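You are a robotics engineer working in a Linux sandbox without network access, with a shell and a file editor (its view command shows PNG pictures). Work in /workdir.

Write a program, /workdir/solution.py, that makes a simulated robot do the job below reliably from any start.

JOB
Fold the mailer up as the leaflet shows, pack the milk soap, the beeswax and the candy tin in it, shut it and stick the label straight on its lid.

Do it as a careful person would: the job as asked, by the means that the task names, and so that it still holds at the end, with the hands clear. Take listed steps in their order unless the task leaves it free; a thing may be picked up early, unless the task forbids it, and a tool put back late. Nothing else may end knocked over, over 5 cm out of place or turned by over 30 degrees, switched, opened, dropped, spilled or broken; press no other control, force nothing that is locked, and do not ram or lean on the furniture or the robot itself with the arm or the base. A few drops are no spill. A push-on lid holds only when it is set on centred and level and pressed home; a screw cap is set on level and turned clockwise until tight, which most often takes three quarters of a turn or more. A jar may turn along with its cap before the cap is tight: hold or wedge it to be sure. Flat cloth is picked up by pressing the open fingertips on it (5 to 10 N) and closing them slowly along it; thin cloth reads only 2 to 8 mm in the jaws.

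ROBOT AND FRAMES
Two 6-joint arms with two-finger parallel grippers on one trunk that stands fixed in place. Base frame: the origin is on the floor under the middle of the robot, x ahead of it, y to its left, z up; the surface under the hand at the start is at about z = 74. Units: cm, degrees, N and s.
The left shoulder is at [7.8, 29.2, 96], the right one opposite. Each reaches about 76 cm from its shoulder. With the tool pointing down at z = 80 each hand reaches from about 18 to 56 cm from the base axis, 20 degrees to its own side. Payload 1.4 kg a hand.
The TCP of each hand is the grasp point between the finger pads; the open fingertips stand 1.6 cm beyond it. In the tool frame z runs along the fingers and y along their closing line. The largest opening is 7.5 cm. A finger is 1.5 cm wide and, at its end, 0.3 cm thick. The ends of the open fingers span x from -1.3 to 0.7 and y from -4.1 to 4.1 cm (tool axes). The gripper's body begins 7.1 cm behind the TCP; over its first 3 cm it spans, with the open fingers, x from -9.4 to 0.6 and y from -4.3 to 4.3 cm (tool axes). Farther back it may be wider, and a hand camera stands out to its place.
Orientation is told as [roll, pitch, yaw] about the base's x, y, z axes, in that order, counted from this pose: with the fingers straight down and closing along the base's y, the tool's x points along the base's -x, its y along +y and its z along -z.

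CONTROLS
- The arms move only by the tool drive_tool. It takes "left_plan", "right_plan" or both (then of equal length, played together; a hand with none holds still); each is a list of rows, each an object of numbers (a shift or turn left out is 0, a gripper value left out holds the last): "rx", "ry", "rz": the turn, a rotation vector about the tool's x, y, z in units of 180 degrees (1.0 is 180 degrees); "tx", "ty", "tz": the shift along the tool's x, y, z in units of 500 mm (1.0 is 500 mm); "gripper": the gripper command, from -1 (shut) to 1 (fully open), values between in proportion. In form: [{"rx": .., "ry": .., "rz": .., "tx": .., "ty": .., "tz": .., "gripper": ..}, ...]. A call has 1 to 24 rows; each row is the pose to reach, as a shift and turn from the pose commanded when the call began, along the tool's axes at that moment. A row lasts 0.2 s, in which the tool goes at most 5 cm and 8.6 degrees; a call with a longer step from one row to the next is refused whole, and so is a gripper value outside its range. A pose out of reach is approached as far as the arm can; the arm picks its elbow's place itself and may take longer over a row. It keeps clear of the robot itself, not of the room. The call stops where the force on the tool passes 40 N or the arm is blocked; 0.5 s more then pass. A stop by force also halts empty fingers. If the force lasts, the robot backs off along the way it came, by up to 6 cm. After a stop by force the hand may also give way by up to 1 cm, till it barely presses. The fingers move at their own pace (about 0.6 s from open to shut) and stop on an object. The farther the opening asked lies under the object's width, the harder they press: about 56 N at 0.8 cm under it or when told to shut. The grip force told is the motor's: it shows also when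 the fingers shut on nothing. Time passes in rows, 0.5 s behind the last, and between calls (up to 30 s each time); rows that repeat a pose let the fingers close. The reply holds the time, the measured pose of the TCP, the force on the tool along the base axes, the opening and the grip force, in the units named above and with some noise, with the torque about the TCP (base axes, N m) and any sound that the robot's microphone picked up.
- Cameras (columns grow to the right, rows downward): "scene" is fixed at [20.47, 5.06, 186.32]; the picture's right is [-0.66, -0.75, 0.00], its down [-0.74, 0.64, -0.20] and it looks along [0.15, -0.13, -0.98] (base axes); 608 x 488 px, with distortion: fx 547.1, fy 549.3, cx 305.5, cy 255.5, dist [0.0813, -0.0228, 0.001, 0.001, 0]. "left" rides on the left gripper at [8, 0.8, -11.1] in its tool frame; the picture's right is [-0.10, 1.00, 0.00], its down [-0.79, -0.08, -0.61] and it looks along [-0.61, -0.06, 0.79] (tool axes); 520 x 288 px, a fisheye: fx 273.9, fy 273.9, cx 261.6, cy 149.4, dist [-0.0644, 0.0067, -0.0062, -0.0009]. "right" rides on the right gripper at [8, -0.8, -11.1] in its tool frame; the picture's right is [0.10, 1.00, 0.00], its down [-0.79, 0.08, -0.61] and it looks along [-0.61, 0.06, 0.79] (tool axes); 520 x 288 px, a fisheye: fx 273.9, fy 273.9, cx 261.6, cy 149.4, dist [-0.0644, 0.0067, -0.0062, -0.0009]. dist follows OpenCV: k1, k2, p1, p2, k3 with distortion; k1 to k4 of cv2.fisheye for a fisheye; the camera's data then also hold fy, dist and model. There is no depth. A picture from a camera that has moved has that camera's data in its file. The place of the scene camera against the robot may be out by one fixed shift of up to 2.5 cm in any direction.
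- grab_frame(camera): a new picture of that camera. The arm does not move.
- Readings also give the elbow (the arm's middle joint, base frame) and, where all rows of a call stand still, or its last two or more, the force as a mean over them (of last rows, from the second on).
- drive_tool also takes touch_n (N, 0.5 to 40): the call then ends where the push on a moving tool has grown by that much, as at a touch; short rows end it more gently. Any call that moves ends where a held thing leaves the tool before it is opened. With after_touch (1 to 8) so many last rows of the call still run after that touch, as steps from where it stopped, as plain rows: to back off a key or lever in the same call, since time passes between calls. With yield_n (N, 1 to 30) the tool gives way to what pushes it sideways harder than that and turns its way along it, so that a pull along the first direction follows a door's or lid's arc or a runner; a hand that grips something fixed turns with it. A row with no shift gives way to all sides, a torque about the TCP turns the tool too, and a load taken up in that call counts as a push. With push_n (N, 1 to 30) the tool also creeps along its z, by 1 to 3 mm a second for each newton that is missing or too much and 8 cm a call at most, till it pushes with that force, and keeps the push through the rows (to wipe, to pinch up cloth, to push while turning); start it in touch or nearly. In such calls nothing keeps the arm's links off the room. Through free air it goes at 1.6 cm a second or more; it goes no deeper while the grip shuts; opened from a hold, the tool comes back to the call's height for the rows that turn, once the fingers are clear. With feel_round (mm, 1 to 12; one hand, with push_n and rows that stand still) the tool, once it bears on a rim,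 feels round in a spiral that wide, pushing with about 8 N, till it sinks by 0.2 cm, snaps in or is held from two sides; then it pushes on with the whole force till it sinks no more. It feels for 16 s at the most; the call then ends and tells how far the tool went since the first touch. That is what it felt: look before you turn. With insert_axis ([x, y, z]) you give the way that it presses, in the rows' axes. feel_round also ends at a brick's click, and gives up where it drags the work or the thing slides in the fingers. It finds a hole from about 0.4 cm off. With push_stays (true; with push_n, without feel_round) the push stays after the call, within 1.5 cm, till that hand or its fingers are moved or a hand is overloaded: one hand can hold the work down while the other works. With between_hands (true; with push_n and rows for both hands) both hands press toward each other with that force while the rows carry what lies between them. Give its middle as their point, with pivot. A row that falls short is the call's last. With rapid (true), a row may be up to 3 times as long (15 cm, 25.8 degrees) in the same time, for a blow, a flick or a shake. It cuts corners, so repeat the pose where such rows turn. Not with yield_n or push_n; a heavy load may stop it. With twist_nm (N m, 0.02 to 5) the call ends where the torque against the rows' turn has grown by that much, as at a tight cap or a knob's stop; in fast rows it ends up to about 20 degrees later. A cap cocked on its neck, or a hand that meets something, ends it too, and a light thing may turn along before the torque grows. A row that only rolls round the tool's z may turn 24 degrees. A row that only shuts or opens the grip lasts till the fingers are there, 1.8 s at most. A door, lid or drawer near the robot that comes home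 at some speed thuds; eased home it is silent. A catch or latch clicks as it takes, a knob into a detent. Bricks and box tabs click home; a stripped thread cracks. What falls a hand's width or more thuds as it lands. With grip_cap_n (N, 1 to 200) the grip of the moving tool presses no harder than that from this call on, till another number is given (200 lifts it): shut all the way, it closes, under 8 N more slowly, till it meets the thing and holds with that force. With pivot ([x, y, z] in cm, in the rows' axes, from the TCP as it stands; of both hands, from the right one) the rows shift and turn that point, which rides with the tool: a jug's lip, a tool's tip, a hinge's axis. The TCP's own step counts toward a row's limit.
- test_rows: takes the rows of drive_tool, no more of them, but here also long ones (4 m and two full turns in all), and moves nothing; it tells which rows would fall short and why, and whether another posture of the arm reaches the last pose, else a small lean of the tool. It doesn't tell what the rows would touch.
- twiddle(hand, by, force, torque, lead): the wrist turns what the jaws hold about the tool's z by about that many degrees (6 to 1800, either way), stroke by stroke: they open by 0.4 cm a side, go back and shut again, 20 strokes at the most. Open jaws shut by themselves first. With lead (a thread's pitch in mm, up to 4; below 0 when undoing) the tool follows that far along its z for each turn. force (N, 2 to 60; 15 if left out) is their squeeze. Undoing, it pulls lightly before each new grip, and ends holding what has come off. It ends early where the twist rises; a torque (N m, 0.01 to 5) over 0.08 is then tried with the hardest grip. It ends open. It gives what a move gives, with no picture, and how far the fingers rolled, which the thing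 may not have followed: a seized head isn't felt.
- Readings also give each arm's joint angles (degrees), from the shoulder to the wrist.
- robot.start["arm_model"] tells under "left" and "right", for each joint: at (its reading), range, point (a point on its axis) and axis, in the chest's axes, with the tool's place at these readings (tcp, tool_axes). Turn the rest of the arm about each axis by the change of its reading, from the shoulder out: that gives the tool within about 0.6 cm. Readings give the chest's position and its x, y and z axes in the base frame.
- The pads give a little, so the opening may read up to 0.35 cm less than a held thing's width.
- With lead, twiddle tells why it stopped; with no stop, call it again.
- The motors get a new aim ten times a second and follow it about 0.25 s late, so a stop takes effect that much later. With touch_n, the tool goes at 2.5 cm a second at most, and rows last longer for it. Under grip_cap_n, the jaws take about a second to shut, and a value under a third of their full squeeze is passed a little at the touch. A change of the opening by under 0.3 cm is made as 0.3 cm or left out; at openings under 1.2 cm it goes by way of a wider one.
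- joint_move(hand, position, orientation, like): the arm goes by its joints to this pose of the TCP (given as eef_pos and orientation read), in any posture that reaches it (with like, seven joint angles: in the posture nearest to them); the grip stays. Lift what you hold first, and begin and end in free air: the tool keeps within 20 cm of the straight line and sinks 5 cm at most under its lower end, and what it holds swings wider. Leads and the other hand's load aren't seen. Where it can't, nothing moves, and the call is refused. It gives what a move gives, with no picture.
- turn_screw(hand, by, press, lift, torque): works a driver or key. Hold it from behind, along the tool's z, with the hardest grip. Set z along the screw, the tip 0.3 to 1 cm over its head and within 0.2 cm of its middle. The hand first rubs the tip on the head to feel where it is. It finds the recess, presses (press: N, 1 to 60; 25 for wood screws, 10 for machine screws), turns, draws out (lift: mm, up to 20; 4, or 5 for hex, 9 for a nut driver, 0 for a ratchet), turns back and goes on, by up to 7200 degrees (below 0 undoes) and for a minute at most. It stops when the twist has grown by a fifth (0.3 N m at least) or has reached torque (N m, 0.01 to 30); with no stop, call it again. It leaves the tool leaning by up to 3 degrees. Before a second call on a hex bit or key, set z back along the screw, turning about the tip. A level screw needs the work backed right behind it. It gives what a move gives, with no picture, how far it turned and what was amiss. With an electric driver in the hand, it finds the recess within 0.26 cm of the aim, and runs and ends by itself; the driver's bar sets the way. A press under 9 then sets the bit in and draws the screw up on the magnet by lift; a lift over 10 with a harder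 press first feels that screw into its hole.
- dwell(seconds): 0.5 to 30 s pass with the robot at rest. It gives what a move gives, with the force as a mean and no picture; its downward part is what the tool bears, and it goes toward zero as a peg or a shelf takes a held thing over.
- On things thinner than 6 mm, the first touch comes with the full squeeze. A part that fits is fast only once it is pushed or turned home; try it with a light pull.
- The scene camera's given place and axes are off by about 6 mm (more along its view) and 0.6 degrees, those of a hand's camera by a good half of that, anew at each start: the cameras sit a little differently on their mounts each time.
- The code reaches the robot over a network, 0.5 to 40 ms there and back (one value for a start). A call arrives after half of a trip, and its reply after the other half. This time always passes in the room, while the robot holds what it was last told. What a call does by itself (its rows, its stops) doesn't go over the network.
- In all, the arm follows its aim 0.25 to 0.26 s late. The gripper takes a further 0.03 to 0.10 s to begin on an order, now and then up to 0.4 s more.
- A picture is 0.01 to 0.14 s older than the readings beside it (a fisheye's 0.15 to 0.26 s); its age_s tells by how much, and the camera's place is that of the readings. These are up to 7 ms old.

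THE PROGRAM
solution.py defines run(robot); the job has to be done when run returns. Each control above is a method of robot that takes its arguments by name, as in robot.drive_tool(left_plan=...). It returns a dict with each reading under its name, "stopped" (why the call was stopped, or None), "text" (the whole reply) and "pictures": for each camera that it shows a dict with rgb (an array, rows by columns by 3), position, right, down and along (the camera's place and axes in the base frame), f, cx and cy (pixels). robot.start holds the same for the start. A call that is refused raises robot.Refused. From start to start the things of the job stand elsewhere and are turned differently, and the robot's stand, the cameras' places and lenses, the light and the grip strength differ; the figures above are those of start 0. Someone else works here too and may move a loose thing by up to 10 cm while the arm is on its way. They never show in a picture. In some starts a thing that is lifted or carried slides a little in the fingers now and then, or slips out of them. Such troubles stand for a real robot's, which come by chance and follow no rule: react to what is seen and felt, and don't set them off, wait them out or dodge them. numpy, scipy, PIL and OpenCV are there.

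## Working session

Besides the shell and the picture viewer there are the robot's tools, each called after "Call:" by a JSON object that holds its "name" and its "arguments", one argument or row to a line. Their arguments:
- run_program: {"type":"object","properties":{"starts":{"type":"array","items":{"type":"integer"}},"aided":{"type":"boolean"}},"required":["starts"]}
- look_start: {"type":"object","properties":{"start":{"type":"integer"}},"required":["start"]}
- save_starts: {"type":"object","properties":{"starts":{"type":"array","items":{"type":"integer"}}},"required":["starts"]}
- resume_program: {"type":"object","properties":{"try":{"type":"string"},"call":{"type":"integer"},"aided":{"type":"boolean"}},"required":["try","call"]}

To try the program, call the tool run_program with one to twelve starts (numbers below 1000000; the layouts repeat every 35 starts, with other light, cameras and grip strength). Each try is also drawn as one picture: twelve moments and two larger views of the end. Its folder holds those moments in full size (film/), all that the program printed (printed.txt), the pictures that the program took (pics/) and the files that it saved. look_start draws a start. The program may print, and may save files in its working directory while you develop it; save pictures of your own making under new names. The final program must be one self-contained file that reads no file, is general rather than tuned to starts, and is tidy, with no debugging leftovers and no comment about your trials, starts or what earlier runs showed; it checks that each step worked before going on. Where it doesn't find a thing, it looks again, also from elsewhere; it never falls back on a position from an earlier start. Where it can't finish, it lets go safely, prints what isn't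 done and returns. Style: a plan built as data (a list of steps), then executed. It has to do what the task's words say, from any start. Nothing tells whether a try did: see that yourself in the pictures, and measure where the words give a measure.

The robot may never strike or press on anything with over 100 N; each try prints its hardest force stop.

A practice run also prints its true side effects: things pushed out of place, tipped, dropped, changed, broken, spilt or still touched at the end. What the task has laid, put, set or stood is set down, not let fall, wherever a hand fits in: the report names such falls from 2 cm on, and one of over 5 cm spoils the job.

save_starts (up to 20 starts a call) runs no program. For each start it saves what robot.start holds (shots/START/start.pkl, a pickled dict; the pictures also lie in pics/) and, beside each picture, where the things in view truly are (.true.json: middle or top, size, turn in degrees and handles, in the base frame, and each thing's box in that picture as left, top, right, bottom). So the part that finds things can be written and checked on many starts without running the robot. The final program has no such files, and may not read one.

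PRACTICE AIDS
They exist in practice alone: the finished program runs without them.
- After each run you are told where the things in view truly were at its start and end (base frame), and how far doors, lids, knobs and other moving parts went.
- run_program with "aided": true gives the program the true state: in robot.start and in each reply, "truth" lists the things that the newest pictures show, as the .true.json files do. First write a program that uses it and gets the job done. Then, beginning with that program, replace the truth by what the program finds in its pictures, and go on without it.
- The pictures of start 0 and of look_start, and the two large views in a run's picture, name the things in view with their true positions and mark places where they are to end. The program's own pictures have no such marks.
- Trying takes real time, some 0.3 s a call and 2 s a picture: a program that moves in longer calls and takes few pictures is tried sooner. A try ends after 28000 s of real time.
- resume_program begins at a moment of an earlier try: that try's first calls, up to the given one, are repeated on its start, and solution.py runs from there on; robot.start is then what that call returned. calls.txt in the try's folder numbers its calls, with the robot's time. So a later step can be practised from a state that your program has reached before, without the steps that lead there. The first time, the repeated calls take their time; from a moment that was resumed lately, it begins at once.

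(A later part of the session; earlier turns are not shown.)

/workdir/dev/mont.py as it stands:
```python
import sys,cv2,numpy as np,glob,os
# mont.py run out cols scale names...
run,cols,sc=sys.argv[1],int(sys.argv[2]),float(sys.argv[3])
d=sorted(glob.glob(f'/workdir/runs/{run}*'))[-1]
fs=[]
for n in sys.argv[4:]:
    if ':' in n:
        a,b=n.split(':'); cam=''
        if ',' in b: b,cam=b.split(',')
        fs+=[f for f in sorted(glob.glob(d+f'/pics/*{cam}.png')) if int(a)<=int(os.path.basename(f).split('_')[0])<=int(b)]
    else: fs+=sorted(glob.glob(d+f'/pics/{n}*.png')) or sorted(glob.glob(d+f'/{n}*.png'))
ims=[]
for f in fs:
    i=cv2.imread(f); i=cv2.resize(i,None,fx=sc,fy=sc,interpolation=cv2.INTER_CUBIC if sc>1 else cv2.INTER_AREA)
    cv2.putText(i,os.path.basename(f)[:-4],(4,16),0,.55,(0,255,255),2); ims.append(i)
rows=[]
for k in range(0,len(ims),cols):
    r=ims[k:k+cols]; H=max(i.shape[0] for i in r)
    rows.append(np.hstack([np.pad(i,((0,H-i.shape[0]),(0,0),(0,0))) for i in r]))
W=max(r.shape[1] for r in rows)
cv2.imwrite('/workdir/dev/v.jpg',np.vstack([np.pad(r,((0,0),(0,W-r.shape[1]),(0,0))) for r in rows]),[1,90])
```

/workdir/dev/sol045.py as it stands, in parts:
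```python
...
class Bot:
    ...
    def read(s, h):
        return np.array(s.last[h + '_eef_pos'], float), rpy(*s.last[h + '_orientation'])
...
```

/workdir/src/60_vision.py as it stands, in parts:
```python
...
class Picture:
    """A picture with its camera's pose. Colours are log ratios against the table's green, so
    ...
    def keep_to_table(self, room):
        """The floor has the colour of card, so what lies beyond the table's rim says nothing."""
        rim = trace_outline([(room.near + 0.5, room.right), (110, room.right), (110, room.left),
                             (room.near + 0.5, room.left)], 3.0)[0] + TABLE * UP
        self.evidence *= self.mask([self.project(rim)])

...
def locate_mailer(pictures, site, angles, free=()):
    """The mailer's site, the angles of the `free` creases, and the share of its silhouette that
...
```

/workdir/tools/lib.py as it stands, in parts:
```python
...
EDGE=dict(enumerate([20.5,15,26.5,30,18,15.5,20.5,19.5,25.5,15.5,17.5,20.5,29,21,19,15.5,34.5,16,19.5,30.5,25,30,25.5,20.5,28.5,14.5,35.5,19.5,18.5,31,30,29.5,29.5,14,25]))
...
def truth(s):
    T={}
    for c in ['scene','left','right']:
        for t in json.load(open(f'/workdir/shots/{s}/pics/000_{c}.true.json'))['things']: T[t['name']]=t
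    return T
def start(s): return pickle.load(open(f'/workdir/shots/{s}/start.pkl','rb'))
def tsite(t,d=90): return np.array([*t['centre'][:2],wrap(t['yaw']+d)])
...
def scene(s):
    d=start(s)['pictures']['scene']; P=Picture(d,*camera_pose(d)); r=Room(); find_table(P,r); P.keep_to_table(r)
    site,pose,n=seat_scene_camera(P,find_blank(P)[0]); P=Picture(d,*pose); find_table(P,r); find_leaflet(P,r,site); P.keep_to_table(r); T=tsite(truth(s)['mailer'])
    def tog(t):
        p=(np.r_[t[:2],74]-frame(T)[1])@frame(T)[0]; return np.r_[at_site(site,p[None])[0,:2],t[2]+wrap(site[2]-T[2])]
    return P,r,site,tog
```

```bash
cd /workdir && cat dev/lib3.py && cat dev/ops.py
```

```text
import time, json, pickle
from collections import namedtuple
import numpy as np, cv2
from scipy.spatial.transform import Rotation as Rot
np.set_printoptions(precision=2, suppress=True, linewidth=200)
R0 = np.diag([-1.0, 1.0, -1.0])
DRY=False; HANDS=('left','right'); OTHER={'left':'right','right':'left'}
def rpy(r, p, y):
    return Rot.from_euler('xyz', [r, p, y], degrees=True).as_matrix() @ R0
def unit(v):
    v = np.asarray(v, float); return v / np.linalg.norm(v)
def rv(w): return Rot.from_rotvec(np.radians(np.asarray(w,float))).as_matrix()
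def lg(R): return np.degrees(Rot.from_matrix(R).as_rotvec())
def cs(a): return np.cos(np.radians(a)),np.sin(np.radians(a))
TIP=np.array([0,0,1.6]); KJ=np.array([80,80,80,10,10,10.]); FR=np.array([.3,.6,.35,.3,.4,.35]); Z3=np.zeros(3); UP=np.array([0,0,1.])
Goal=namedtuple('Goal','p R w F off')
def rebase(g,off): return g._replace(p=g.p+g.R@(off-g.off),off=off)
def mix(a,b,f): return Goal(a.p+(b.p-a.p)*f,a.R@rv(lg(a.R.T@b.R)*f),a.w+(b.w-a.w)*f,a.F+(b.F-a.F)*f,a.off+(b.off-a.off)*f)
class Side:
    """u = the way a hand works, v = across it toward the robot, z up"""
    def __init__(s,o,u,v=None):
        u=unit(u); n=np.cross(UP,u); s.det=np.sign(n@(v if v is not None else [-1,0,0])); s.o=np.array(o,float); s.B=np.c_[u,n*s.det,UP]
    def __call__(s,u,v,z,tilt=0,lean=0,yaw=0,spin=0,w=0,F=Z3,finger=0,x=0):
        R=rv([0,0,yaw])@rv([0,-tilt,0])@rv([-lean,0,0])@rv([0,0,spin])@np.array([[0,1,0],[1,0,0],[0,0,-1.]])
        return Goal(s.o+s.B@[u,v,z],s.B@R*[1,s.det,1],w,s.B@np.asarray(F,float),np.array([x,finger*w/2*s.det,0]))
class Bot:
    def __init__(s, robot, cal, M):
        s.r = robot; s.last = robot.start; s.cmd = {}; s.cal=cal; s.M=M; s.aimed={}; s.lag={}; s.qd={}
        s.arm={h:Arm(AM[h]) for h in HANDS}; s.ang={k:0 for k in PANELS}; s.things={}; s.fails=0; s.synced=False; s.free=(); s.trace={h:[] for h in HANDS}
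        for h in HANDS: s.reset(h)
    def reset(s,h):
        s.cmd[h]=s.read(h); s.aimed[h]=Goal(*s.wpose(h),s.aimed[h].w if h in s.aimed else s.last[h+'_grip_width'],Z3,Z3); s.lag[h]=np.zeros(6); s.qd[h]=s.q(h)
    def read(s, h):
        return np.array(s.last[h + '_eef_pos'], float), rpy(*s.last[h + '_orientation'])
    def q(s,h): return s.arm[h].ik(*s.read(h),np.array(s.last[h+'_joint angles'])[s.arm[h].idx])[0]
    def wpose(s,h):
        A=s.arm[h]; x=s.cal[h]; p,R,pts,_=A.fk(s.q(h)+x[:6])
        W=rv([x[15],x[16],0]); p=W@(p-pts[0])+pts[0]+x[12:15]; R=W@R
        return p+R@TIP,R
    def joints(s,h,p,R,q):
        A=s.arm[h]; x=s.cal[h]; p=p-R@TIP
        W=rv([x[15],x[16],0]); p=W.T@(p-x[12:15]-A.pt[0])+A.pt[0]; R=W.T@R
        lim=A.lim.copy(); A.lim=lim+x[:6,None]; q2,e=A.ik(p,R,q+x[:6]); A.lim=lim
        if e>0.3: print('UNREACHABLE',h,round(e,1),q2)
        if e>2 and not DRY: raise SystemExit
        return q2-x[:6]
    def go(s, step=4.0, turn=6.5, hold=0, opts={}, **goal):
        goal={h:(w if isinstance(w,list) else [w]) for h,w in goal.items()}
        paths={h:[] for h in goal}; cur={h:s.aimed[h] for h in goal}
        for k in range(len(next(iter(goal.values())))):
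            seg={h:(cur[h] if cur[h].w!=w[k].w else rebase(cur[h],w[k].off),w[k]) for h,w in goal.items()}
            n=max(int(np.ceil(max(1,np.linalg.norm(b.p-a.p)/step,np.linalg.norm(lg(a.R.T@b.R))/turn,np.linalg.norm(b.F-a.F)/4,abs(a.w-b.w)/2))) for a,b in seg.values())
            for h,(a,b) in seg.items(): paths[h]+=[mix(a,b,i/n) for i in range(1,n+1)]; cur[h]=b
        rp={}
        for h,P in paths.items():
            A=s.arm[h]; rp[h]=[]; q0=s.qd[h]
            for g in P+[P[-1]]*hold:
                q=s.joints(h,g.p-g.R@g.off,g.R,q0); s.lag[h]=np.clip(s.lag[h]+3*(q-q0),-FR,FR); q0=q
                pp,RR,pts,ax=A.fk(q); tau=np.cross(ax,(pp+RR@(TIP+g.off)-pts)/100)@g.F
                rp[h].append((*A.fk(q+s.lag[h]+np.degrees(tau/KJ))[:2],g.w,q))
            s.aimed[h]=P[-1]; s.qd[h]=q
        fine={h:[] for h in rp}; prev={h:s.cmd[h] for h in rp}
        for k in range(len(next(iter(rp.values())))):
            n=max(int(np.ceil(max(1,np.linalg.norm(P[k][0]-prev[h][0])/4.8,np.linalg.norm(lg(prev[h][1].T@P[k][1]))/8.3))) for h,P in rp.items())
            for h,P in rp.items():
                (p0,Ra),(p,R,w,q)=prev[h][:2],P[k]; s.trace[h]+=[(q,w)]*n; fine[h]+=[(p0+(p-p0)*i/n,Ra@rv(lg(Ra.T@R)*i/n),w) for i in range(1,n+1)]; prev[h]=P[k]
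        return s.play(fine, opts)
    def rows(s, h, poses):
        p0, Ra = s.cmd[h]; out = []
        for p, R, w in poses:
            v=np.r_[Ra.T @ (p - p0) / 50, lg(Ra.T @ R)/180, np.clip(w/3.75-1,-1,1)]
            out.append(dict(zip(('tx','ty','tz','rx','ry','rz','gripper'),map(float,v))))
        return out
    def play(s, paths, opts={}):
        n = len(next(iter(paths.values())))
        for i in range(0, n, 24):
            a = {h + '_plan': s.rows(h, P[i:i + 24]) for h, P in paths.items()}
            s.last = s.r.drive_tool(**a, **opts)
            for h, P in paths.items(): s.cmd[h] = P[i:i + 24][-1][:2]
            extra=[l for l in s.last['text'].split('\n') if not l.startswith(('time','left_','right_','chest','left joints','right joints','stops so far'))]
            if extra: print('  >>',extra)
            if s.last['stopped'] or any('short' in l for l in extra):
                for h in HANDS: s.reset(h)
                s.fails+=1
                if s.fails>2: raise SystemExit
                break
        return s.last
    def do(s,h,*goals,**k): return s.go(**{h:list(goals)},**k)
    def raise_(s,h,dz,**k):
        g=s.aimed[h]; s.do(h,*([g._replace(F=Z3)] if g.F.any() else []),g._replace(p=g.p+UP*dz,F=Z3),**k)
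    def show(s, h, tag=''):
        L = s.last; p,R=s.wpose(h); c,Q=s.M; g=s.aimed[h]; p=p+R@g.off
        print(tag, h[0], 'at', (Q.T@(p-c)).round(1),'err',(Q.T@(p-g.p)).round(1), 'F', (Q.T@L[h + '_contact_force']).round(0), 'w', L[h + '_grip_width'],end=' '); s.truth()
    def truth(s,r=None,pr=True):
        o=''
        for t in (r or s.last).get('truth',[]):
            s.things[t['name']]=t
            if t['name']=='mailer': o='M %s %s t%s'%(t['centre'],t['yaw']+90,t['tilt'])
            elif 'now' in t: s.ang[TN[t['name'][7:]]]=t['now']
        if pr: print('|',o,' '.join('%s %.0f'%(k,v) for k,v in sorted(s.ang.items()) if abs(v)>1.5))
    def exp(s,*free,**ang):
        s.free=free
        if DRY: s.ang.update(ang)
    def sync(s):
        if DRY and s.synced: return
        s.synced=True
        s.truth(pr=False)
        if 'mailer' in s.things: m=s.things['mailer']; s.M=(np.r_[m['centre'][:2],74.],rv([0,0,m['yaw']+90]))
    def look(s, *cs):
        for c in cs: r = s.r.grab_frame(camera=c); s.truth(r,False)
        return r
    def parked(s,h): return Goal(np.array([27,42 if h=='left' else -42,96.]),R0,s.aimed[h].w,Z3,Z3)
    def park(s,*hs): s.go(**{h:s.parked(h) for h in hs or HANDS})
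    def side(s,x,y,ux,uy):
        c,Q=s.M; return Side(c+Q@[x,y,0],Q@[ux,uy,0])
    def home(s,*hs):
        for h in hs or HANDS:
            g=s.parked(h); q=s.joints(h,g.p,g.R,np.array([-10,0,90,88,90,0.])); p,R=s.arm[h].fk(q)[:2]
            s.last=s.r.joint_move(hand=h,position=list(map(float,p)),orientation=list(map(float,Rot.from_matrix(R@R0).as_euler('xyz',degrees=True))))
            s.cmd[h]=(p,R); s.aimed[h]=g; s.lag[h]=np.zeros(6); s.qd[h]=q
def down(p,cam,w=0,F=Z3,tilt=0,az=0):
    c,s=cs(az); return Goal(np.array(p,float),rv([s*tilt,-c*tilt,0])@rv([0,0,cam-180])@R0,w,np.array(F,float),Z3)
def natural(h,p,w=0,F=Z3,roll=0):
    d=np.array(p)[:2]-[6,30 if h=='left' else -30]; az=np.degrees(np.arctan2(d[1],d[0]))
    return down(p,az+180+roll,w,F,np.clip((np.linalg.norm(d)-40)*2.2,0,36),az)
def turn(b,dst,by,k=1,C=3):
    c,Q=b.M; sg={'left':1,'right':-1}
    def G(h,f,out,z,C,N):
        Qf=rv([0,0,by*f])@Q; d=Qf@[6.3*k,14.8,0]*sg[h]
        return natural(h,c+(np.r_[dst,74]-c)*f+d+Qf@[k*out,out,z]*[sg[h],sg[h],1],0,-unit(d)*C-UP*N)
    both=lambda *a,**k:b.go(**{h:[G(h,*x) for x in a] for h in HANDS},**k)
    both((0,1.5,8,0,0),(0,1.5,1.2,0,0)); both((0,1.5,0,0,0),(0,1.5,0,0,3),(0,0,0,C,3),step=.5); b.show('left','in'); b.show('right','in')
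    both(*[(f,0,0,C,3) for f in np.linspace(0,1,13)[1:]],step=1.5); b.show('left','turned'); b.show('right','turned')
    both((1,0,0,0,3),(1,.8,0,0,0),(1,.8,2,0,0),step=1); both((1,.8,9,0,0)); b.M=(np.r_[dst,74.],rv([0,0,by])@Q); b.sync()
def hold(b,h,S,u,v=0,tilt=30,f=16,push=0,z=.28,w=7.5,spin=90,lean=0,over=9,**k):
    G=lambda z,F=Z3:S(u,v,z,tilt,lean,spin=spin,w=w,F=F,**k)
    b.do(h,G(over),G(z+1)); b.do(h,G(z),G(z,[push,0,-f]),step=.4)
def scoop(b,h,S,L,v=0,C=5,lift=1.3):
    """edge lies at u=-L"""
    A=lambda u,z,F,o=(7,0,8):S(u-L,v-.7,z,*o,w=3.8,F=F,finger=-1,x=-.7); F=[C,0,.3]
    b.do(h,A(-1.2,9,Z3))
    for n in range(3):
        b.do(h,A(-1.2,3,Z3),A(-1.2,1.2,Z3)); b.do(h,A(-1.2,0,Z3),A(-1.2,0,[0,0,-4]),A(.1,0,[0,0,-4]),A(.1,0,[C,0,-4]),A(.1,0,F),A(.2,lift,F),step=.4); p0=b.wpose(h); p0=p0[0]+p0[1]@b.aimed[h].off
        b.do(h,A(.2,lift,F,(38,23,-2)),turn=5); p=b.wpose(h); d=(p[0]+p[1]@b.aimed[h].off-p0)@S.B[:,0]; b.show(h,'walk %.1f'%d)
        if d<1.4 or DRY: break
        b.do(h,A(-2,3,Z3))
    b.do(h,S(-L+1.5,v,1.2,48,10,w=3.8,finger=-1),step=.6); b.show(h,'in')
```

```bash
cd /workdir && cat dev/ops3.py | head -80; cat tools/sites.py; cat /tmp/i.py; cat dev/card.py | head -40; cat dev/t1.py | head -30
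```

```text
def wallgrip(b,h,M,z=3.8,w=0,F=Z3,v=4):
    c,Q=M; return Side(c+Q@[-5.65,0,0],Q@[1,0,0],Q@[0,1 if h=='left' else -1,0])(0,v,z,0,28,w=w,F=F)
def grab(b,h,dst=None,by=0,f=18):
    c,Q=b.M; G=lambda *a,**k:wallgrip(b,h,*a,**k); g=G(b.M,11,4)
    b.exp(); b.do(h,g._replace(p=g.p+Q@[-2,5 if h=='left' else -5,4]),g,G(b.M,3.8,4)); b.exp('front'); b.do(h,G(b.M),hold=3); b.show(h,'pinch')
    if dst:
        at=lambda f:(c+(np.r_[dst,74]-c)*f,rv([0,0,by*f])@Q)
        b.do(h,*[G(at(f),4.6) for f in np.linspace(0,1,9)],step=1.5,turn=5); b.M=at(1)
    b.do(h,G(b.M),G(b.M,F=[0,0,-f]),step=.5); b.sync(); b.show(h,'held')
def release(b,h):
    g=b.aimed[h]._replace(F=Z3); b.exp('front'); b.do(h,g); b.do(h,g._replace(w=3),hold=2); g=b.aimed[h]; b.do(h,g._replace(p=g.p+UP*7),g._replace(p=g.p+b.M[1]@[-4,6 if h=='left' else -6,11]))
def ears(b,h):
    sg=1 if h=='left' else -1; S=b.side(0,9*sg,0,-sg); n='L' if sg>0 else 'R'
    def E(k,e,f=0,r=4.2,z=3.3,t=.6):
        c,s=cs(e); n=np.array([s,-k*c,0]); p=np.array([-r*c,k*(5.75-r*s),z])-n*t
        return S(*p,*[np.interp(e,[0,90,155],x) for x in (([50,50,48],[0,0,10],[0,0,0]) if k>0 else ([50,50,38],[0,18,36],[0,-8,-18]))],F=n*f)
    for k,nm in ((-1,'be'+n),(1,'fe'+n)):
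        b.exp(); b.do(h,S(-11,k*6,12,48),S(-11,k*11,3,48),E(k,-62)); b.exp(nm,**{nm:85}); b.do(h,*[E(k,e,2.5) for e in np.linspace(-45,155,12)],step=1.5,hold=12); b.show(h,'ear')
        b.do(h,E(k,120),E(k,75),E(k,65,r=7),step=2.5); b.truth()
    b.exp(); b.do(h,S(-12,0,9,45))
def restore(b,h):
    sg=1 if h=='left' else -1; S=b.side(0,9*sg,0,-sg); n='L' if sg>0 else 'R'
    b.exp(back=65); b.do(h,S(-12,-2,9,48),S(-10,-14.5,7,50),S(2,-14.5,7,50)); b.exp('lid','back','tuck','wing'+n,'be'+n,back=88); b.do(h,S(2,-8,5.5,52),S(2,-6,5.5,52,F=[0,2.5,0]),step=1.5,hold=3); b.show(h,'back'); b.do(h,S(2,-8.5,5.5,52),S(-10,-9,7,52)); b.truth()
    if b.ang['back']<80 and not DRY: raise SystemExit
def roll(b,h):
    sg=1 if h=='left' else -1; S=b.side(0,9.33*sg,0,-sg); n='L' if sg>0 else 'R'
    b.exp('out'+n,'top'+n,'in'+n); scoop(b,h,S,13.47,1.5)
    wall(b,h,S,1,8,100,10.5,1.8,([0,100],[48,30]),back=35,w=4.5,finger=-1,lean=22); b.truth()
    b.do(h,S(-13,1,8,45,22,w=4.5,finger=-1),S(-17,1,7,58,22,w=3),S(-12,1,4,58,22,w=3,finger=1)); b.truth()
    wall(b,h,S,1,25,90,10.5,1.8,([0,100],[58,58]),w=3,finger=1,lean=22)
    for be,t,w in ((25,58,7.4),(45,54,7.4),(70,46,7.4),(90,38,7.4),(115,28,6.2),(135,18,4.8),(155,8,3.2),(180,0,0)):
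        c,s=cs(be); f=3*min(1,(180-be)/60)
        b.do(h,S(.3+4.6*s-.2*c if be<180 else .35,1,6.6+4.6*c,t,26,w=w,finger=1,F=[f*c,0,-f*s]),step=1.2,hold=2); b.show(h,'roll %d'%be)
    b.look(h); b.do(h,b.aimed[h]._replace(w=3),hold=2); b.do(h,S(.35,4,10,0,26,w=3),S(-10,6,14,10,20,w=3)); b.truth(); b.exp(**{'out'+n:90,'top'+n:90,'in'+n:90})
_n=__name__; __name__="x"; exec(open("/workdir/tools/map.py").read()); __name__=_n
g=lambda *k:[moments(SC[x][0]) for x in k]
PH={'A':(g('A1','A2','A3','TA'),90,FLAT),'R':(g('R','CR'),0,WALLS_UP),'L':(g('L','CL'),0,RIGHT_ROLLED),'C':(g('C'),0,OPEN_BOX),'LB':(g('LB'),0,SHUT_BOX)}
for s in eval(sys.argv[1]):
    r=randerr(troom(s),s); o=f'{s:2d} e{r.near:4.1f} lab {r.label.round()} '
    for k,(rows,a,ang) in PH.items():
        S=np.array([(x,y,a+d) for x in range(34,56,2) for y in range(-8,24,3) for d in range(-25,26,10)],float)
        sl=r.mailer_slack(ang,S)
        for rw in rows:
            ok=sl>0
            if ok.any(): sl[ok]=np.minimum(sl[ok],r.slack(rw,S[ok]))
        o+=f'| {k} n{(sl>0).sum():3d} {S[sl.argmax()].astype(int)} {sl.max():.1f}'
    print(o,flush=True)
exec(open('/workdir/tools/lib.py').read())
for s in range(35):
    P,r,site,tog=scene(s); T=truth(s); t0=time.time(); o='%2d leaf %s'%(s,(r.leaflet-[r.near,0,0]).round(1)); where=(GRID[...,0]>r.near)&(GRID[...,0]<r.near+50)&(GRID[...,1]>r.right)&(GRID[...,1]<r.left)
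    for k in (*ITEMS,'label'):
        f=find_label(P,where&(r.distance(GRID)>2)) if k=='label' else find_item(P,k,where)
        if f is None or k not in T: o+=' | %-16s'%('-' if f is None else '?'); continue
        e=f-tog(tsite(T[k],90*(k=='label'))); o+=' | %5.1f %5.1f %4.0f'%(e[0],e[1],0 if 'tin' in k else wrap(e[2],360 if k=='label' else 180))
    print(o,'%.1fs'%(time.time()-t0))
# panels of the blank: name -> (parent, hinge point, hinge axis, polygon), all in the flat mailer frame
def _panels():
    P={'base':(None,None,None,[(-5.65,-9.33),(5.65,-9.33),(5.65,9.33),(-5.65,9.33)]),
       'front':('base',(-5.65,0),(0,1),[(-12.1,-9.1),(-5.65,-9.1),(-5.65,9.1),(-12.1,9.1)]),
       'back':('base',(5.65,0),(0,-1),[(5.65,-9.1),(12.13,-9.1),(12.13,9.1),(5.65,9.1)]),
       'lid':('back',(12.13,0),(0,-1),[(12.13,-8.3),(23.12,-8.2),(23.12,8.2),(12.13,8.3)]),
       'tuck':('lid',(23.12,0),(0,-1),[(23.12,-7.75),(27,-7.75),(28.45,-7.2),(29,-5.8),(29,5.8),(28.45,7.2),(27,7.75),(23.12,7.75)])}
    ear=[(5.95,9.0),(11.8,9.0),(11.8,11.9),(10.45,14.3),(6.3,14.3),(5.95,13.95)]
    for n,s in (('L',1),('R',-1)):
        m=lambda pts,k=1:[(x*k,y*s) for x,y in pts]
        P['fe'+n]=('front',(0,9.0*s),(s,0),m(ear,-1)); P['be'+n]=('back',(0,9.0*s),(s,0),m(ear))
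        P['out'+n]=('base',(0,9.33*s),(s,0),m([(-5.75,9.33),(5.75,9.33),(5.75,15.83),(-5.75,15.83)]))
        P['top'+n]=('out'+n,(0,15.83*s),(s,0),m([(-5.35,15.83),(5.35,15.83),(5.35,16.52),(-5.35,16.52)]))
        P['in'+n]=('top'+n,(0,16.52*s),(s,0),m([(-5.35,16.52),(5.35,16.52),(5.15,22.8),(4.15,22.8),(4.1,23.05),(1.9,23.05),(1.85,22.8),(-1.85,22.8),(-1.9,23.05),(-4.1,23.05),(-4.15,22.8),(-5.15,22.8)]))
        P['wing'+n]=('lid',(0,8.2*s),(s,0),m([(12.45,8.2),(22.4,8.2),(20.5,13.85),(17.2,13.85),(15.6,13.0),(14.2,11.75),(13.0,10.1)]))
    return P
PANELS=_panels()
def placed(ang):
    T={}
    for n,(par,c,a,_) in PANELS.items():
        if par is None: T[n]=(np.eye(3),np.array([0,0,.14])); continue
        R,t=T[par]; Q=rv(np.array([*a,0.])*ang.get(n,0)); c=np.array([*c,0.]); T[n]=(R@Q,t+R@(c-Q@c))
    return T
def on(ang,n,x,y,z=0):
    R,t=placed(ang)[n]; return R@[x,y,z]+t
TN={'front wall':'front','back wall':'back','lid':'lid','tuck flap':'tuck'}
for s,k in (('left','L'),('right','R')):
    for a,b_ in (('front ear','fe'),('back ear','be'),('outer wall','out'),('wall top','top'),('inner wall','in'),('lid wing','wing')): TN[s+' '+a]=b_+k
import sys; sys.path.insert(0,'dev')
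from cam import *
import numpy as np
for s in range(35):
    T=truth(s)
    m=T['mailer']; l=T.get('label'); f=T.get('label feeder')
    print(s,'M',np.round(m['centre'][:2]),round((m['yaw']+90+180)%360-180),'lab',l and np.round(l['centre'][:2]),l and l['yaw'],'feed',f and (np.round(f['centre'][:2]),f['size']) , [np.round(T[k]['centre'][:2]).astype(int).tolist() if k in T else None for k in('milk soap','beeswax','candy tin')])
```

View /workdir/start0/pics/000_scene.png

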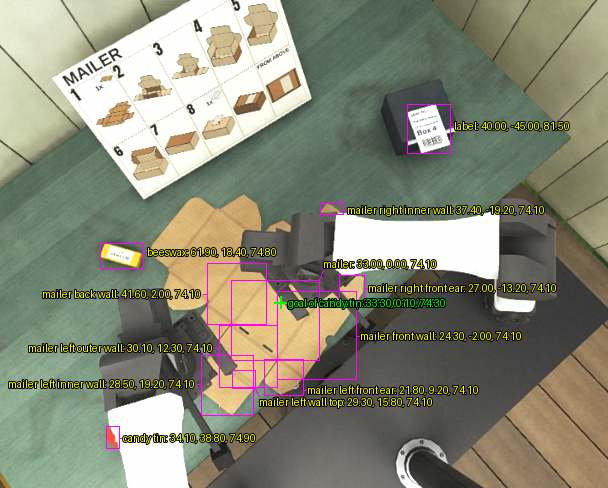

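```bash
cd /workdir && export OMP_NUM_THREADS=1 && cat tools/map.py; cat > /tmp/lay.py <<'E'
exec(open('/workdir/tools/lib.py').read())
for s in range(35):
    T=truth(s); f=lambda k,d=0: '%-16s'%(str(tsite(T[k],d).round().astype(int)) if k in T else '-')
    print('%2d e%4.1f'%(s,EDGE[s]),'M',f('mailer',90),'lab',f('label',90),f('milk soap'),f('beeswax'),f('candy tin'),[k for k in T if not k.startswith(('mailer','label','milk','bees','candy'))])
E
python3 /tmp/lay.py; tail -30 runs/045*/calls.txt | cut -c1-200 | head -8
```

```text
exec(open('/workdir/tools/lib.py').read())
SC={'A1':(lift_front_wall(),90),'A2':(hold_base()+lift_back_wall()+fold_back_wall(),90),'A3':(fold_front_wall(),90),'TA':(take_wall('left'),90),
'R':(take_wall('left')+bear_on_wall('left')+fold_ears('right')+right_back_wall('right')+lift_side_wall('right')+roll_side_wall('right'),0),'CR':(click_side_wall('right'),0),
'L':(take_wall('right')+bear_on_wall('right')+fold_ears('left')+lift_side_wall('left')+roll_side_wall('left'),0),'CL':(click_side_wall('left'),0),
'P':(sum([put_in('left',i,30) for i in ITEMS.values()],[]),0),'C':(fold_wings()+fold_tuck()+shut_lid(),0),'LB':(lay_label(35,-1)+press_label(),0)}
if __name__=='__main__':
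  r=Room(); xs=np.arange(58,29,-2); ys=np.arange(26,-15,-2)
  for k in sys.argv[1:]:
    sc,a=SC[k]; rows=moments(sc); t=time.time(); das=(-30,-15,0,15)
    S=[r.slack(rows,[(x,y,a+da) for x in xs for y in ys]).reshape(len(xs),-1) for da in das]; print(k,len(rows),'rows %.1fs'%(time.time()-t),'y 26..-14, da',das)
    for i,x in enumerate(xs): print(x,' | '.join(''.join('.' if v<-1 else '-' if v<0 else str(min(9,int(v*4))) for v in s[i]) for s in S))
 0 e20.5 M [33  0 13]       lab [ 40 -45 -24]    [ 46  26 151]    [62 18 33]       [ 34  39 -42]    []
 1 e15.0 M [25 -2 14]       lab [ 39 -42  -2]    [ 49  22 170]    [ 30  29 -46]    [56 32 59]       []
 2 e26.5 M [38  9  0]       lab [ 59 -28  -4]    [57 48  2]       [  52   34 -124] [  60   29 -157] []
 3 e30.0 M [ 45   5 -27]    lab [ 43 -34 -13]    [ 46  32 -56]    [ 64  24 -35]    [ 49  43 132]    []
 4 e18.0 M [ 39 -11 122]    lab [ 42 -41   3]    [50 21  9]       [26 29 72]       [55 39 23]       []
 5 e15.5 M [ 32   1 -18]    lab [ 47 -27   3]    [  27   38 -126] [37 32 40]       [ 38  48 132]    []
 6 e20.5 M [ 36  12 -13]    lab [ 44 -33  -1]    [31 32 23]       [  35   44 -140] [ 56  28 148]    []
 7 e19.5 M [ 33 -16  16]    lab [ 57 -38  -2]    [27 39 65]       [ 45  18 -10]    [  49   36 -165] []
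 8 e25.5 M [ 43   5 -11]    lab [ 56 -36  11]    [  58   34 -169] [46 36 97]       [34 31 32]       []
 9 e15.5 M [ 40  -9 142]    lab [ 55 -42 -35]    [27 27 85]       [  40   38 -150] [  51   30 -146] []
10 e17.5 M [39  4 25]       lab [ 46 -26  -6]    [ 36  37 -18]    [40 27 90]       [  48   31 -179] []
11 e20.5 M [38  0 65]       lab [ 32 -34  -1]    [51 44 15]       [  41   37 -156] [ 65  24 124]    []
12 e29.0 M [ 44   7 -35]    lab [ 69 -28  -1]    [ 65  49 -92]    [48 55 54]       [62 37 71]       []
13 e21.0 M [38 10 -6]       lab [ 49 -20 -13]    [ 29  46 119]    [  69   28 -135] [ 54  30 146]    []
14 e19.0 M [39 -8 58]       lab [ 34 -43  18]    [ 41  47 109]    [ 46  35 -68]    [ 50  24 -55]    []
15 e15.5 M [ 27  -1 -13]    lab [ 30 -33   0]    [ 36  35 -71]    [48 21 63]       [43 49 32]       []
16 e34.5 M [ 46  21 -17]    lab [ 63 -23 -21]    [ 41  55 -18]    [ 76  36 -87]    [77 22  5]       []
17 e16.0 M [30  7  4]       lab [ 37 -37  31]    [ 41  41 152]    [ 48  49 173]    [ 46  33 176]    []
18 e19.5 M [ 42   0 122]    lab [ 34 -36 -33]    [ 40  38 151]    [52 23 89]       [ 26  44 143]    []
19 e30.5 M [  50   -1 -127] lab [ 47 -38  12]    [ 51  30 -16]    [  38   44 -171] [ 50  53 -43]    []
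20 e25.0 M [ 40   5 -10]    lab [ 49 -23  38]    [44 39 91]       [64 44 45]       [ 58  24 137]    []
21 e30.0 M [47 -4  7]       lab [ 62 -30 -32]    [48 34 83]       [  50   25 -156] [ 61  26 -28]    []
22 e25.5 M [  53    2 -170] lab [ 38 -33  24]    [ 38  46 165]    [ 38  27 101]    [56 42 90]       []
23 e20.5 M [ 35   4 -19]    lab [ 56 -35  30]    [ 37  42 -21]    [ 54  45 123]    [  58   24 -157] []
24 e28.5 M [ 42  -6 -30]    lab [ 68 -50  27]    [  42   24 -129] [  64    6 -111] [  58   31 -178] []
25 e14.5 M [ 28   2 -14]    lab [ 48 -45  26]    [ 57  26 -44]    [ 46  21 -34]    [30 34 52]       []
26 e35.5 M [ 45   2 -10]    lab [ 51 -34   7]    [  60   26 -104] [ 65  44 -61]    [ 74  20 -51]    []
27 e19.5 M [36  7 28]       lab [ 44 -36  34]    [ 40  27 176]    [64 35  8]       [ 41  44 145]    []
28 e18.5 M [39 -1 -9]       lab [ 56 -31  16]    [ 42  25 -20]    [  57   22 -180] [ 59  37 -98]    []
29 e31.0 M [ 41 -16 -12]    lab [ 65 -43 -19]    [ 45  18 -10]    [ 64  27 -67]    [34  4 -5]       []
30 e30.0 M [ 47 -13  32]    lab [ 67 -46   2]    [ 39  34 -74]    [ 61  26 170]    [39 17  3]       []
31 e29.5 M [44 -6 18]       lab [ 56 -51  24]    [59 18 -5]       [56 29 32]       [  68   19 -112] []
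32 e29.5 M [ 44   5 -22]    lab [ 45 -38   6]    [  54   36 -141] [ 66  26 -40]    [39 28 54]       []
33 e14.0 M [27  7  4]       lab [ 46 -30 -13]    [  54   32 -179] [ 47  57 162]    [ 25  41 108]    []
34 e25.0 M [37 10 -3]       lab [ 59 -19 -15]    [ 52  33 175]    [42 42 39]       [31 37 81]       []
255 505.8 s drive_tool
256 507.9 s drive_tool
257 511.2 s drive_tool
258 511.2 s grab_frame
259 514.7 s dwell
260 518.9 s drive_tool
261 521.4 s drive_tool
262 523.5 s drive_tool
```

```bash
cd /workdir && for r in runs/03[0-9]* runs/04*; do echo $r $(ls $r/pics | grep png | tr '\n' ' ' | sed 's/.png//g' | cut -c1-260); done; ls runs/045*/ runs/045*/pics | head -40; cat dev/ops4.py | head -40
```

```text
runs/030_start28 014_scene 077_scene
runs/031_start28 081_scene 093_scene 105_scene 133_scene
runs/032_start28 082_scene 094_scene 106_scene 134_scene
runs/033_start28 052_scene 078_scene
runs/034_start28 014_scene 086_scene
runs/035_start28 014_scene 086_scene 146_scene
runs/036_start28 088_scene 091_scene 136_scene 172_scene
runs/037_start28 089_scene 092_scene 137_scene
runs/038_start28 089_scene 092_scene 130_right 138_scene 172_left 179_scene
runs/039_start28 181_scene 184_scene 217_scene
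runs/040_start28 182_scene 185_scene 207_left 210_left 220_scene 224_left 227_left 237_scene 241_left 244_left 251_scene 268_scene 281_right 291_scene
runs/041_start28 253_scene 256_scene 269_left 270_scene 285_right 296_scene 299_right 301_right 303_right
runs/042_start28 254_scene 257_scene 274_left 275_scene 289_right 300_scene
runs/043_start28 254_scene 257_scene 274_left 275_scene 289_right 300_scene
runs/044_start28 000_left 000_right 000_scene 003_scene 005_right 008_left 009_right 011_left 013_left 015_left 018_left 020_left 022_left 025_left 026_right 028_left 030_left 033_left 035_left 039_right 041_right 043_right 045_right 047_right 050_right 053_right 063_left 064_
runs/045_start28 254_scene 257_scene 274_left 275_scene 290_right 306_scene 311_right 314_right 321_right 332_left 334_scene
runs/045_start28/:
calls.txt
film
film.png
pics
printed.txt
solution.py

runs/045_start28/pics:
254_scene.json
254_scene.png
257_scene.json
257_scene.png
274_left.json
274_left.png
275_scene.json
275_scene.png
290_right.json
290_right.png
306_scene.json
306_scene.png
311_right.json
311_right.png
314_right.json
314_right.png
321_right.json
321_right.png
332_left.json
332_left.png
334_scene.json
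334_scene.png
def along(frame,p,axis,cam,w=0,F=Z3,finger=None,x=0):
    Q,t=frame; z=unit(Q@axis); c=Q@cam; c=unit(c-c@z*z); R=np.c_[c,np.cross(z,c),z]
    return Goal(Q@p+t,R,w,Q@np.asarray(F,float),np.array([x,0 if finger is None else np.sign(R[:,1]@Q@finger)*w/2,0]))
def pframe(M,name,**ang):
    R,t=placed(ang)[name]; return M[1]@R,M[1]@t+M[0]
def wingpose(M,h,phi,lam,w=0,out=0,psi=50,s=6.3,d=3.9,back=85,F=Z3):
    sg=1 if h=='left' else -1; n='wingL' if sg>0 else 'wingR'; c,si=cs(psi); ax=np.array([-c,-sg*si,0])
    return along(pframe(M,n,back=back,lid=lam+90-back,**{n:phi}),np.array([12.13+s,sg*(8.2+d),0])-ax*out,ax,[-si,sg*c,0],w)._replace(F=np.asarray(F,float))
def tops(b,h,fs=(6,14,24)):
    sg=1 if h=='left' else -1; S=b.side(0,9.33*sg,0,-sg); n='L' if sg>0 else 'R'; G=lambda z,f=0:S(.35,.5,z,0,8,spin=90,F=[0,0,-f])
    b.exp(); b.do(h,S(-4,4,14,0,8,spin=90),G(8)); b.exp('top'+n,'in'+n,'out'+n,'fe'+n,'be'+n); b.do(h,G(6.9),step=.4)
    for f in fs: b.do(h,G(6.9,f),hold=2); b.show(h,'top %d'%f)
    b.do(h,G(6.9),G(9),S(-4,4,14,0,8,spin=90)); b.truth()
ITEMS={'milk soap':(7.2,4.6,2.),'beeswax':(7.8,3.,1.7),'candy tin':(4.9,4.9,1.8)}
def pack(b,name,y,y2=None,h='left',lean=30,cap=15):
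    P=b.side(.35,0,0,1)
    def st(tag):
        t=b.things.get(name); print(tag,t and (t['centre'],t['yaw'],t['tilt']),b.last[h+'_grip_width'],b.last[h+'_gripper_force'])
    for n in range(3):
        t=b.things.get(name) or dict(centre={'m':[35.7,35],'b':[56.2,25],'c':[59.3,37]}[name[0]],yaw=-5); L,W,H=ITEMS[name]; c=np.r_[t['centre'][:2],74]; home=unit(np.array([6,30,74])-c)
        a=home if L==W else np.array([*cs(t['yaw']),0]); a=a*np.sign(a@home); S=Side(c,np.cross(a,UP),a); b.fails=0
        b.exp(); b.do(h,S(0,0,9,0,lean,w=W+2.4),S(0,0,2.8,0,lean,w=W+2.4)); b.do(h,S(0,0,.8,0,lean,w=W+2.4),step=.8)
        b.do(h,S(0,0,.8,0,lean),hold=5,opts=dict(grip_cap_n=cap+10*n)); b.look(h); b.show(h,'grip'); st('grip')
        b.do(h,S(0,0,2.5,0,lean),step=.8); b.truth(pr=False); st('lift')
        if not b.fails: b.do(h,S(0,0,9.6,0,lean),step=2.5); b.look(h); st('high')
        G=lambda y,z,w=0,v=0:P(y,v,z,0,lean,w=w)
        if not b.fails: b.do(h,G(16,9.6,v=2),G(y,9.6,v=1.5),G(y,8),step=3); b.truth(pr=False); st('over')
        if not b.fails: break
        b.park(h); b.look('scene')
    else: raise SystemExit
    b.do(h,G(y,3),step=1.5); b.do(h,G(y,1.05),step=.6,hold=2); b.show(h,'down'); st('down')
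    b.do(h,G(y,1.,W+.7),hold=3); b.do(h,G(y,3.3,W+.7),step=1.2)
    if y2:
        k=np.sign(y); b.do(h,G(y,3.4),G(y-k*(W/2+1.5),3.4,v=0),hold=1); b.do(h,G(y-k*(W/2+1.5),1.1,v=0),G(y2-k*(W/2+.35),1.1,v=0),G(y2-k*(W/2+1),1.1,v=0),step=.7)
    g=b.aimed[h]; b.do(h,g._replace(p=g.p+b.M[1]@[-1,0,9]),G(16,11,g.w,v=3)); b.look('scene'); b.sync(); b.truth()
    if name in b.things: t=b.things[name]; print(name,b.M[1].T@(t['centre']-b.M[0]),t['yaw'],t['tilt'])
def wings(b,lam=42,psi=35,back=85):
    W=lambda *a,**k:{h:wingpose(b.M,h,*a,psi=psi,back=back,**k) for h in HANDS}
    def both(*P,**k): b.go(**{h:[p[h] for p in P] for h in HANDS},**k)
    b.exp(); both(W(0,-2,3.5,d=14),W(0,-5,3.5,d=9)); b.exp('wingL','wingR','lid','tuck'); both(W(0,-5,3.5),step=1.2); both(W(0,-5),hold=3,opts=dict(grip_cap_n=200)); b.show('left','wing'); b.show('right')
```

```bash
cd /workdir && for r in 030 038 045; do echo == $r; grep -n "| M" runs/${r}_start28/printed.txt | tail -3 | cut -c1-330; done; python3 dev/mont.py 038 3 0.8 089_scene 092_scene 138_scene 179_scene 130_right 172_left
```

```text
== 030
16:| M [37.9, -1.2, 74.1] 86.0 t0 back 67 front 77
17:| M [37.9, -1.2, 74.1] 86.0 t0 back 67 front 77
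18:| M [37.9, -1.2, 74.1] 86.0 t0 back 67 front 77
== 038
46:roll 180 l at [-1.   8.9  2.3] err [-0.  -0.1  0.3] F [-2.  2.  3.] w 0.84 | M [39.0, 2.8, 74.2] 1.0 t0 back 83 beL 90 beR 90 feL 90 feR 90 front 91 inL 107 inR 104 outL 90 outR 90 topL 73 topR 76
47:| M [39.0, 2.8, 74.2] 1.0 t0 back 84 beL 90 beR 90 feL 90 feR 90 front 91 inL 104 inR 104 outL 90 outR 90 topL 75 topR 76
48:| M [38.9, 2.8, 74.1] 1.0 t0 back 84 beL 90 beR 90 feL 90 feR 90 front 91 inL 104 inR 104 outL 90 outR 90 topL 75 topR 76
== 045
42:| M [43.2, 2.1, 74.1] -2.0 t0 back 91 feR 90 front 89 inL 86 inR 91 lid 92 outL 90 outR 90 topL 93 topR 88 tuck 88 wingL 89 wingR 89
47:| M [43.0, 2.0, 74.1] -2.0 t0 back 91 feR 90 front 89 inL 86 inR 91 lid 91 outL 90 outR 90 topL 93 topR 88 tuck 88 wingL 89 wingR 89
48:| M [43.0, 2.0, 74.1] -2.0 t0 back 91 feR 90 front 89 inL 86 inR 91 lid 91 outL 90 outR 90 topL 93 topR 88 tuck 88 wingL 89 wingR 89
```

View /workdir/dev/v.jpg

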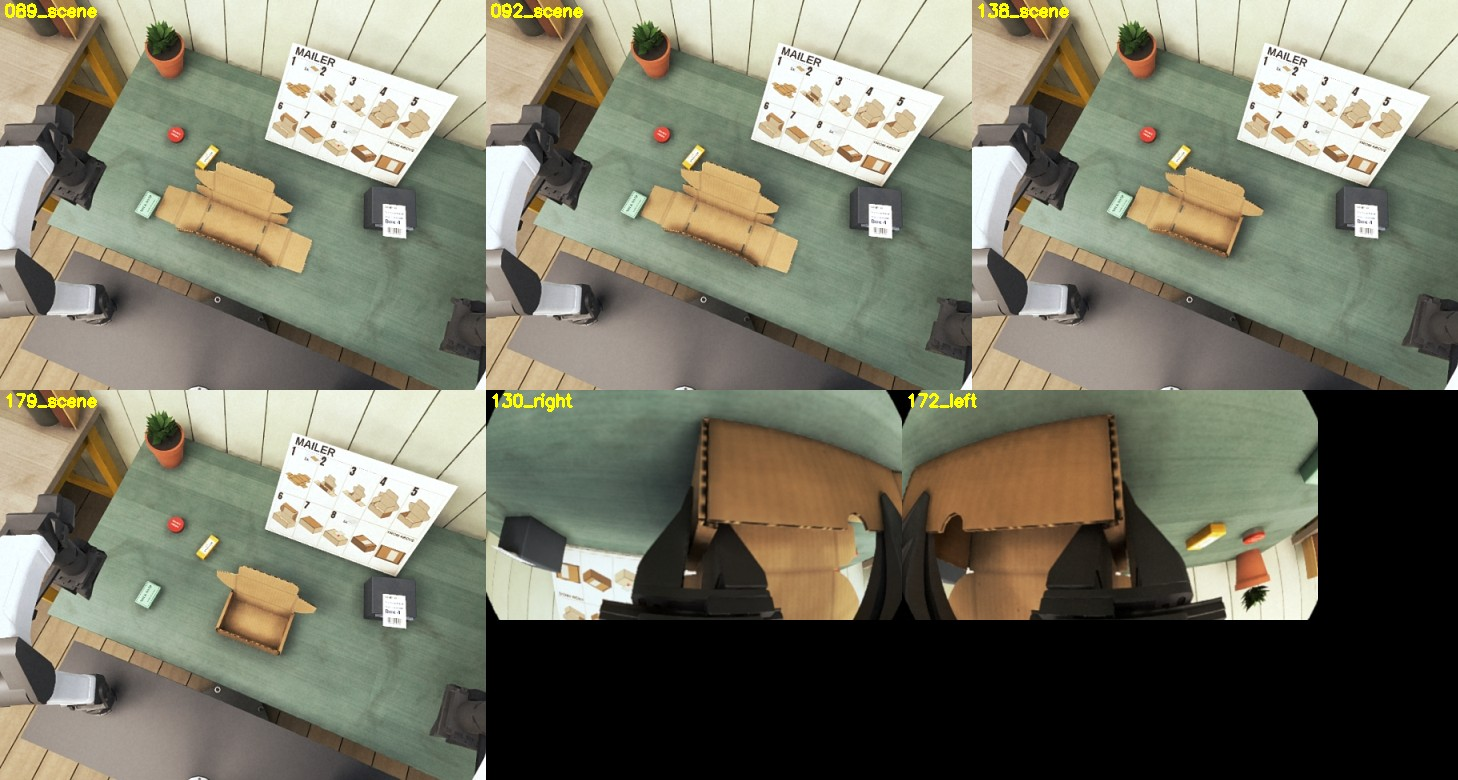

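```bash
cd /workdir && export OMP_NUM_THREADS=1 && cat > /tmp/t.py <<'E'
exec(open('/workdir/tools/lib.py').read())
P,r,site,tog=scene(28); pose=P.position,P.axes
print([np.round(start(s)['pictures']['scene']['position']).tolist() for s in range(35)])
def pic(run,n):
    d=dict(start(28)['pictures']['scene']); d['rgb']=cv2.imread(glob.glob(f'runs/{run}_start28/pics/{n}_scene.png')[0])[...,::-1]; Q=Picture(d,*pose); Q.keep_to_table(r); return Q
for run,n,t,ang,free in (('030','077',(37.9,-1.2,86),WALLS_UP,('front','back')),('038','089',(39,2.8,1),WALLS_UP,('front','back','right back ear','right front ear')),('038','138',(39,2.8,1),RIGHT_ROLLED,('front','back','left back ear','left front ear','right outer')),('038','179',(38.9,2.8,1),OPEN_BOX,('back',)),('045','306',(43.2,2.1,-2),SHUT_BOX,('lid',)),('045','334',(43,2.,-2),SHUT_BOX,('lid',))):
    Q=pic(run,n); t0=time.time(); g=tog(np.array(t,float)); s,a,m=locate_mailer([Q],g+[1.5,-1,4],ang,free); print(run,n,s-g,{k:round(a[k]) for k in free},'%.3f %.1fs'%(m,time.time()-t0))
E
python3 /tmp/t.py; sed -n 1,6p runs/038_start28/printed.txt | cut -c1-250
```

```text
[[20.0, 5.0, 186.0], [3.0, 35.0, 214.0], [11.0, -2.0, 212.0], [32.0, 7.0, 184.0], [16.0, 25.0, 177.0], [9.0, -5.0, 174.0], [18.0, -2.0, 176.0], [12.0, 14.0, 180.0], [24.0, 8.0, 184.0], [3.0, 22.0, 211.0], [14.0, 1.0, 173.0], [2.0, 1.0, 176.0], [30.0, 23.0, 182.0], [22.0, -3.0, 179.0], [17.0, 7.0, 185.0], [18.0, 7.0, 181.0], [18.0, 48.0, 213.0], [14.0, 6.0, 185.0], [19.0, -24.0, 182.0], [27.0, 29.0, 183.0], [23.0, -4.0, 178.0], [30.0, 21.0, 179.0], [28.0, 39.0, 179.0], [20.0, 36.0, 180.0], [4.0, -18.0, 210.0], [13.0, 12.0, 182.0], [26.0, 29.0, 180.0], [19.0, -6.0, 178.0], [17.0, -2.0, 182.0], [27.0, 18.0, 180.0], [12.0, -22.0, 215.0], [27.0, 29.0, 182.0], [-2.0, 99.0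, 214.0], [16.0, 8.0, 185.0], [30.0, 12.0, 179.0]]
030 077 [ 0.15  0.02 -0.7 ] {'front': 76, 'back': 68} 0.003 0.1s
038 089 [-0.15  6.61 -1.06] {'front': 82, 'back': 80, 'right back ear': -12, 'right front ear': -8} 0.004 0.2s
038 138 [-0.29  6.42 -0.76] {'front': 82, 'back': 83, 'left back ear': -7, 'left front ear': -6, 'right outer': 90} 0.005 0.2s
038 179 [ 0.11 -0.2  -0.44] {'back': 83} 0.006 0.1s
045 306 [ 0.07 -0.35 -0.72] {'lid': 86} 0.011 0.1s
045 334 [ 0.06 -0.31 -0.68] {'lid': 86} 0.015 0.1s
| M [38.8, 9.6, 74.1] 0.0 t0 beL -11 feL -10 front 86
pinch l at [-5.8  4.1  3.6] err [-0.2  0.1 -0.2] F [0. 1. 2.] w 0.22 | M [38.5, 9.6, 74.1] 1.0 t0 back 79 beL -11 feL -10 feR -10 front 90
held l at [-5.5  4.4  3.5] err [-0.3  0.3 -0.3] F [-0.  2. 19.] w 0.22 | M [38.5, 9.6, 74.2] 1.0 t0 back 79 beL -11 feL -10 feR -10 front 90
ear r at [ 4.6 -4.9  4.8] err [1.2 0.5 1.5] F [-2. -2.  1.] w 0.0 | M [38.5, 9.6, 74.2] 1.0 t0 back 65 beL -11 beR 148 feL -10 feR -10 front 90
| M [38.5, 9.6, 74.2] 1.0 t0 back 65 beL -11 beR 83 feL -10 feR -10 front 90
ear r at [-4.3 -5.5  3. ] err [-0.9 -0.  -0.3] F [ 3. -1. -1.] w 0.0 | M [38.5, 9.6, 74.2] 1.0 t0 back 65 beL -11 beR 83 feL -10 feR 167 front 90
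```

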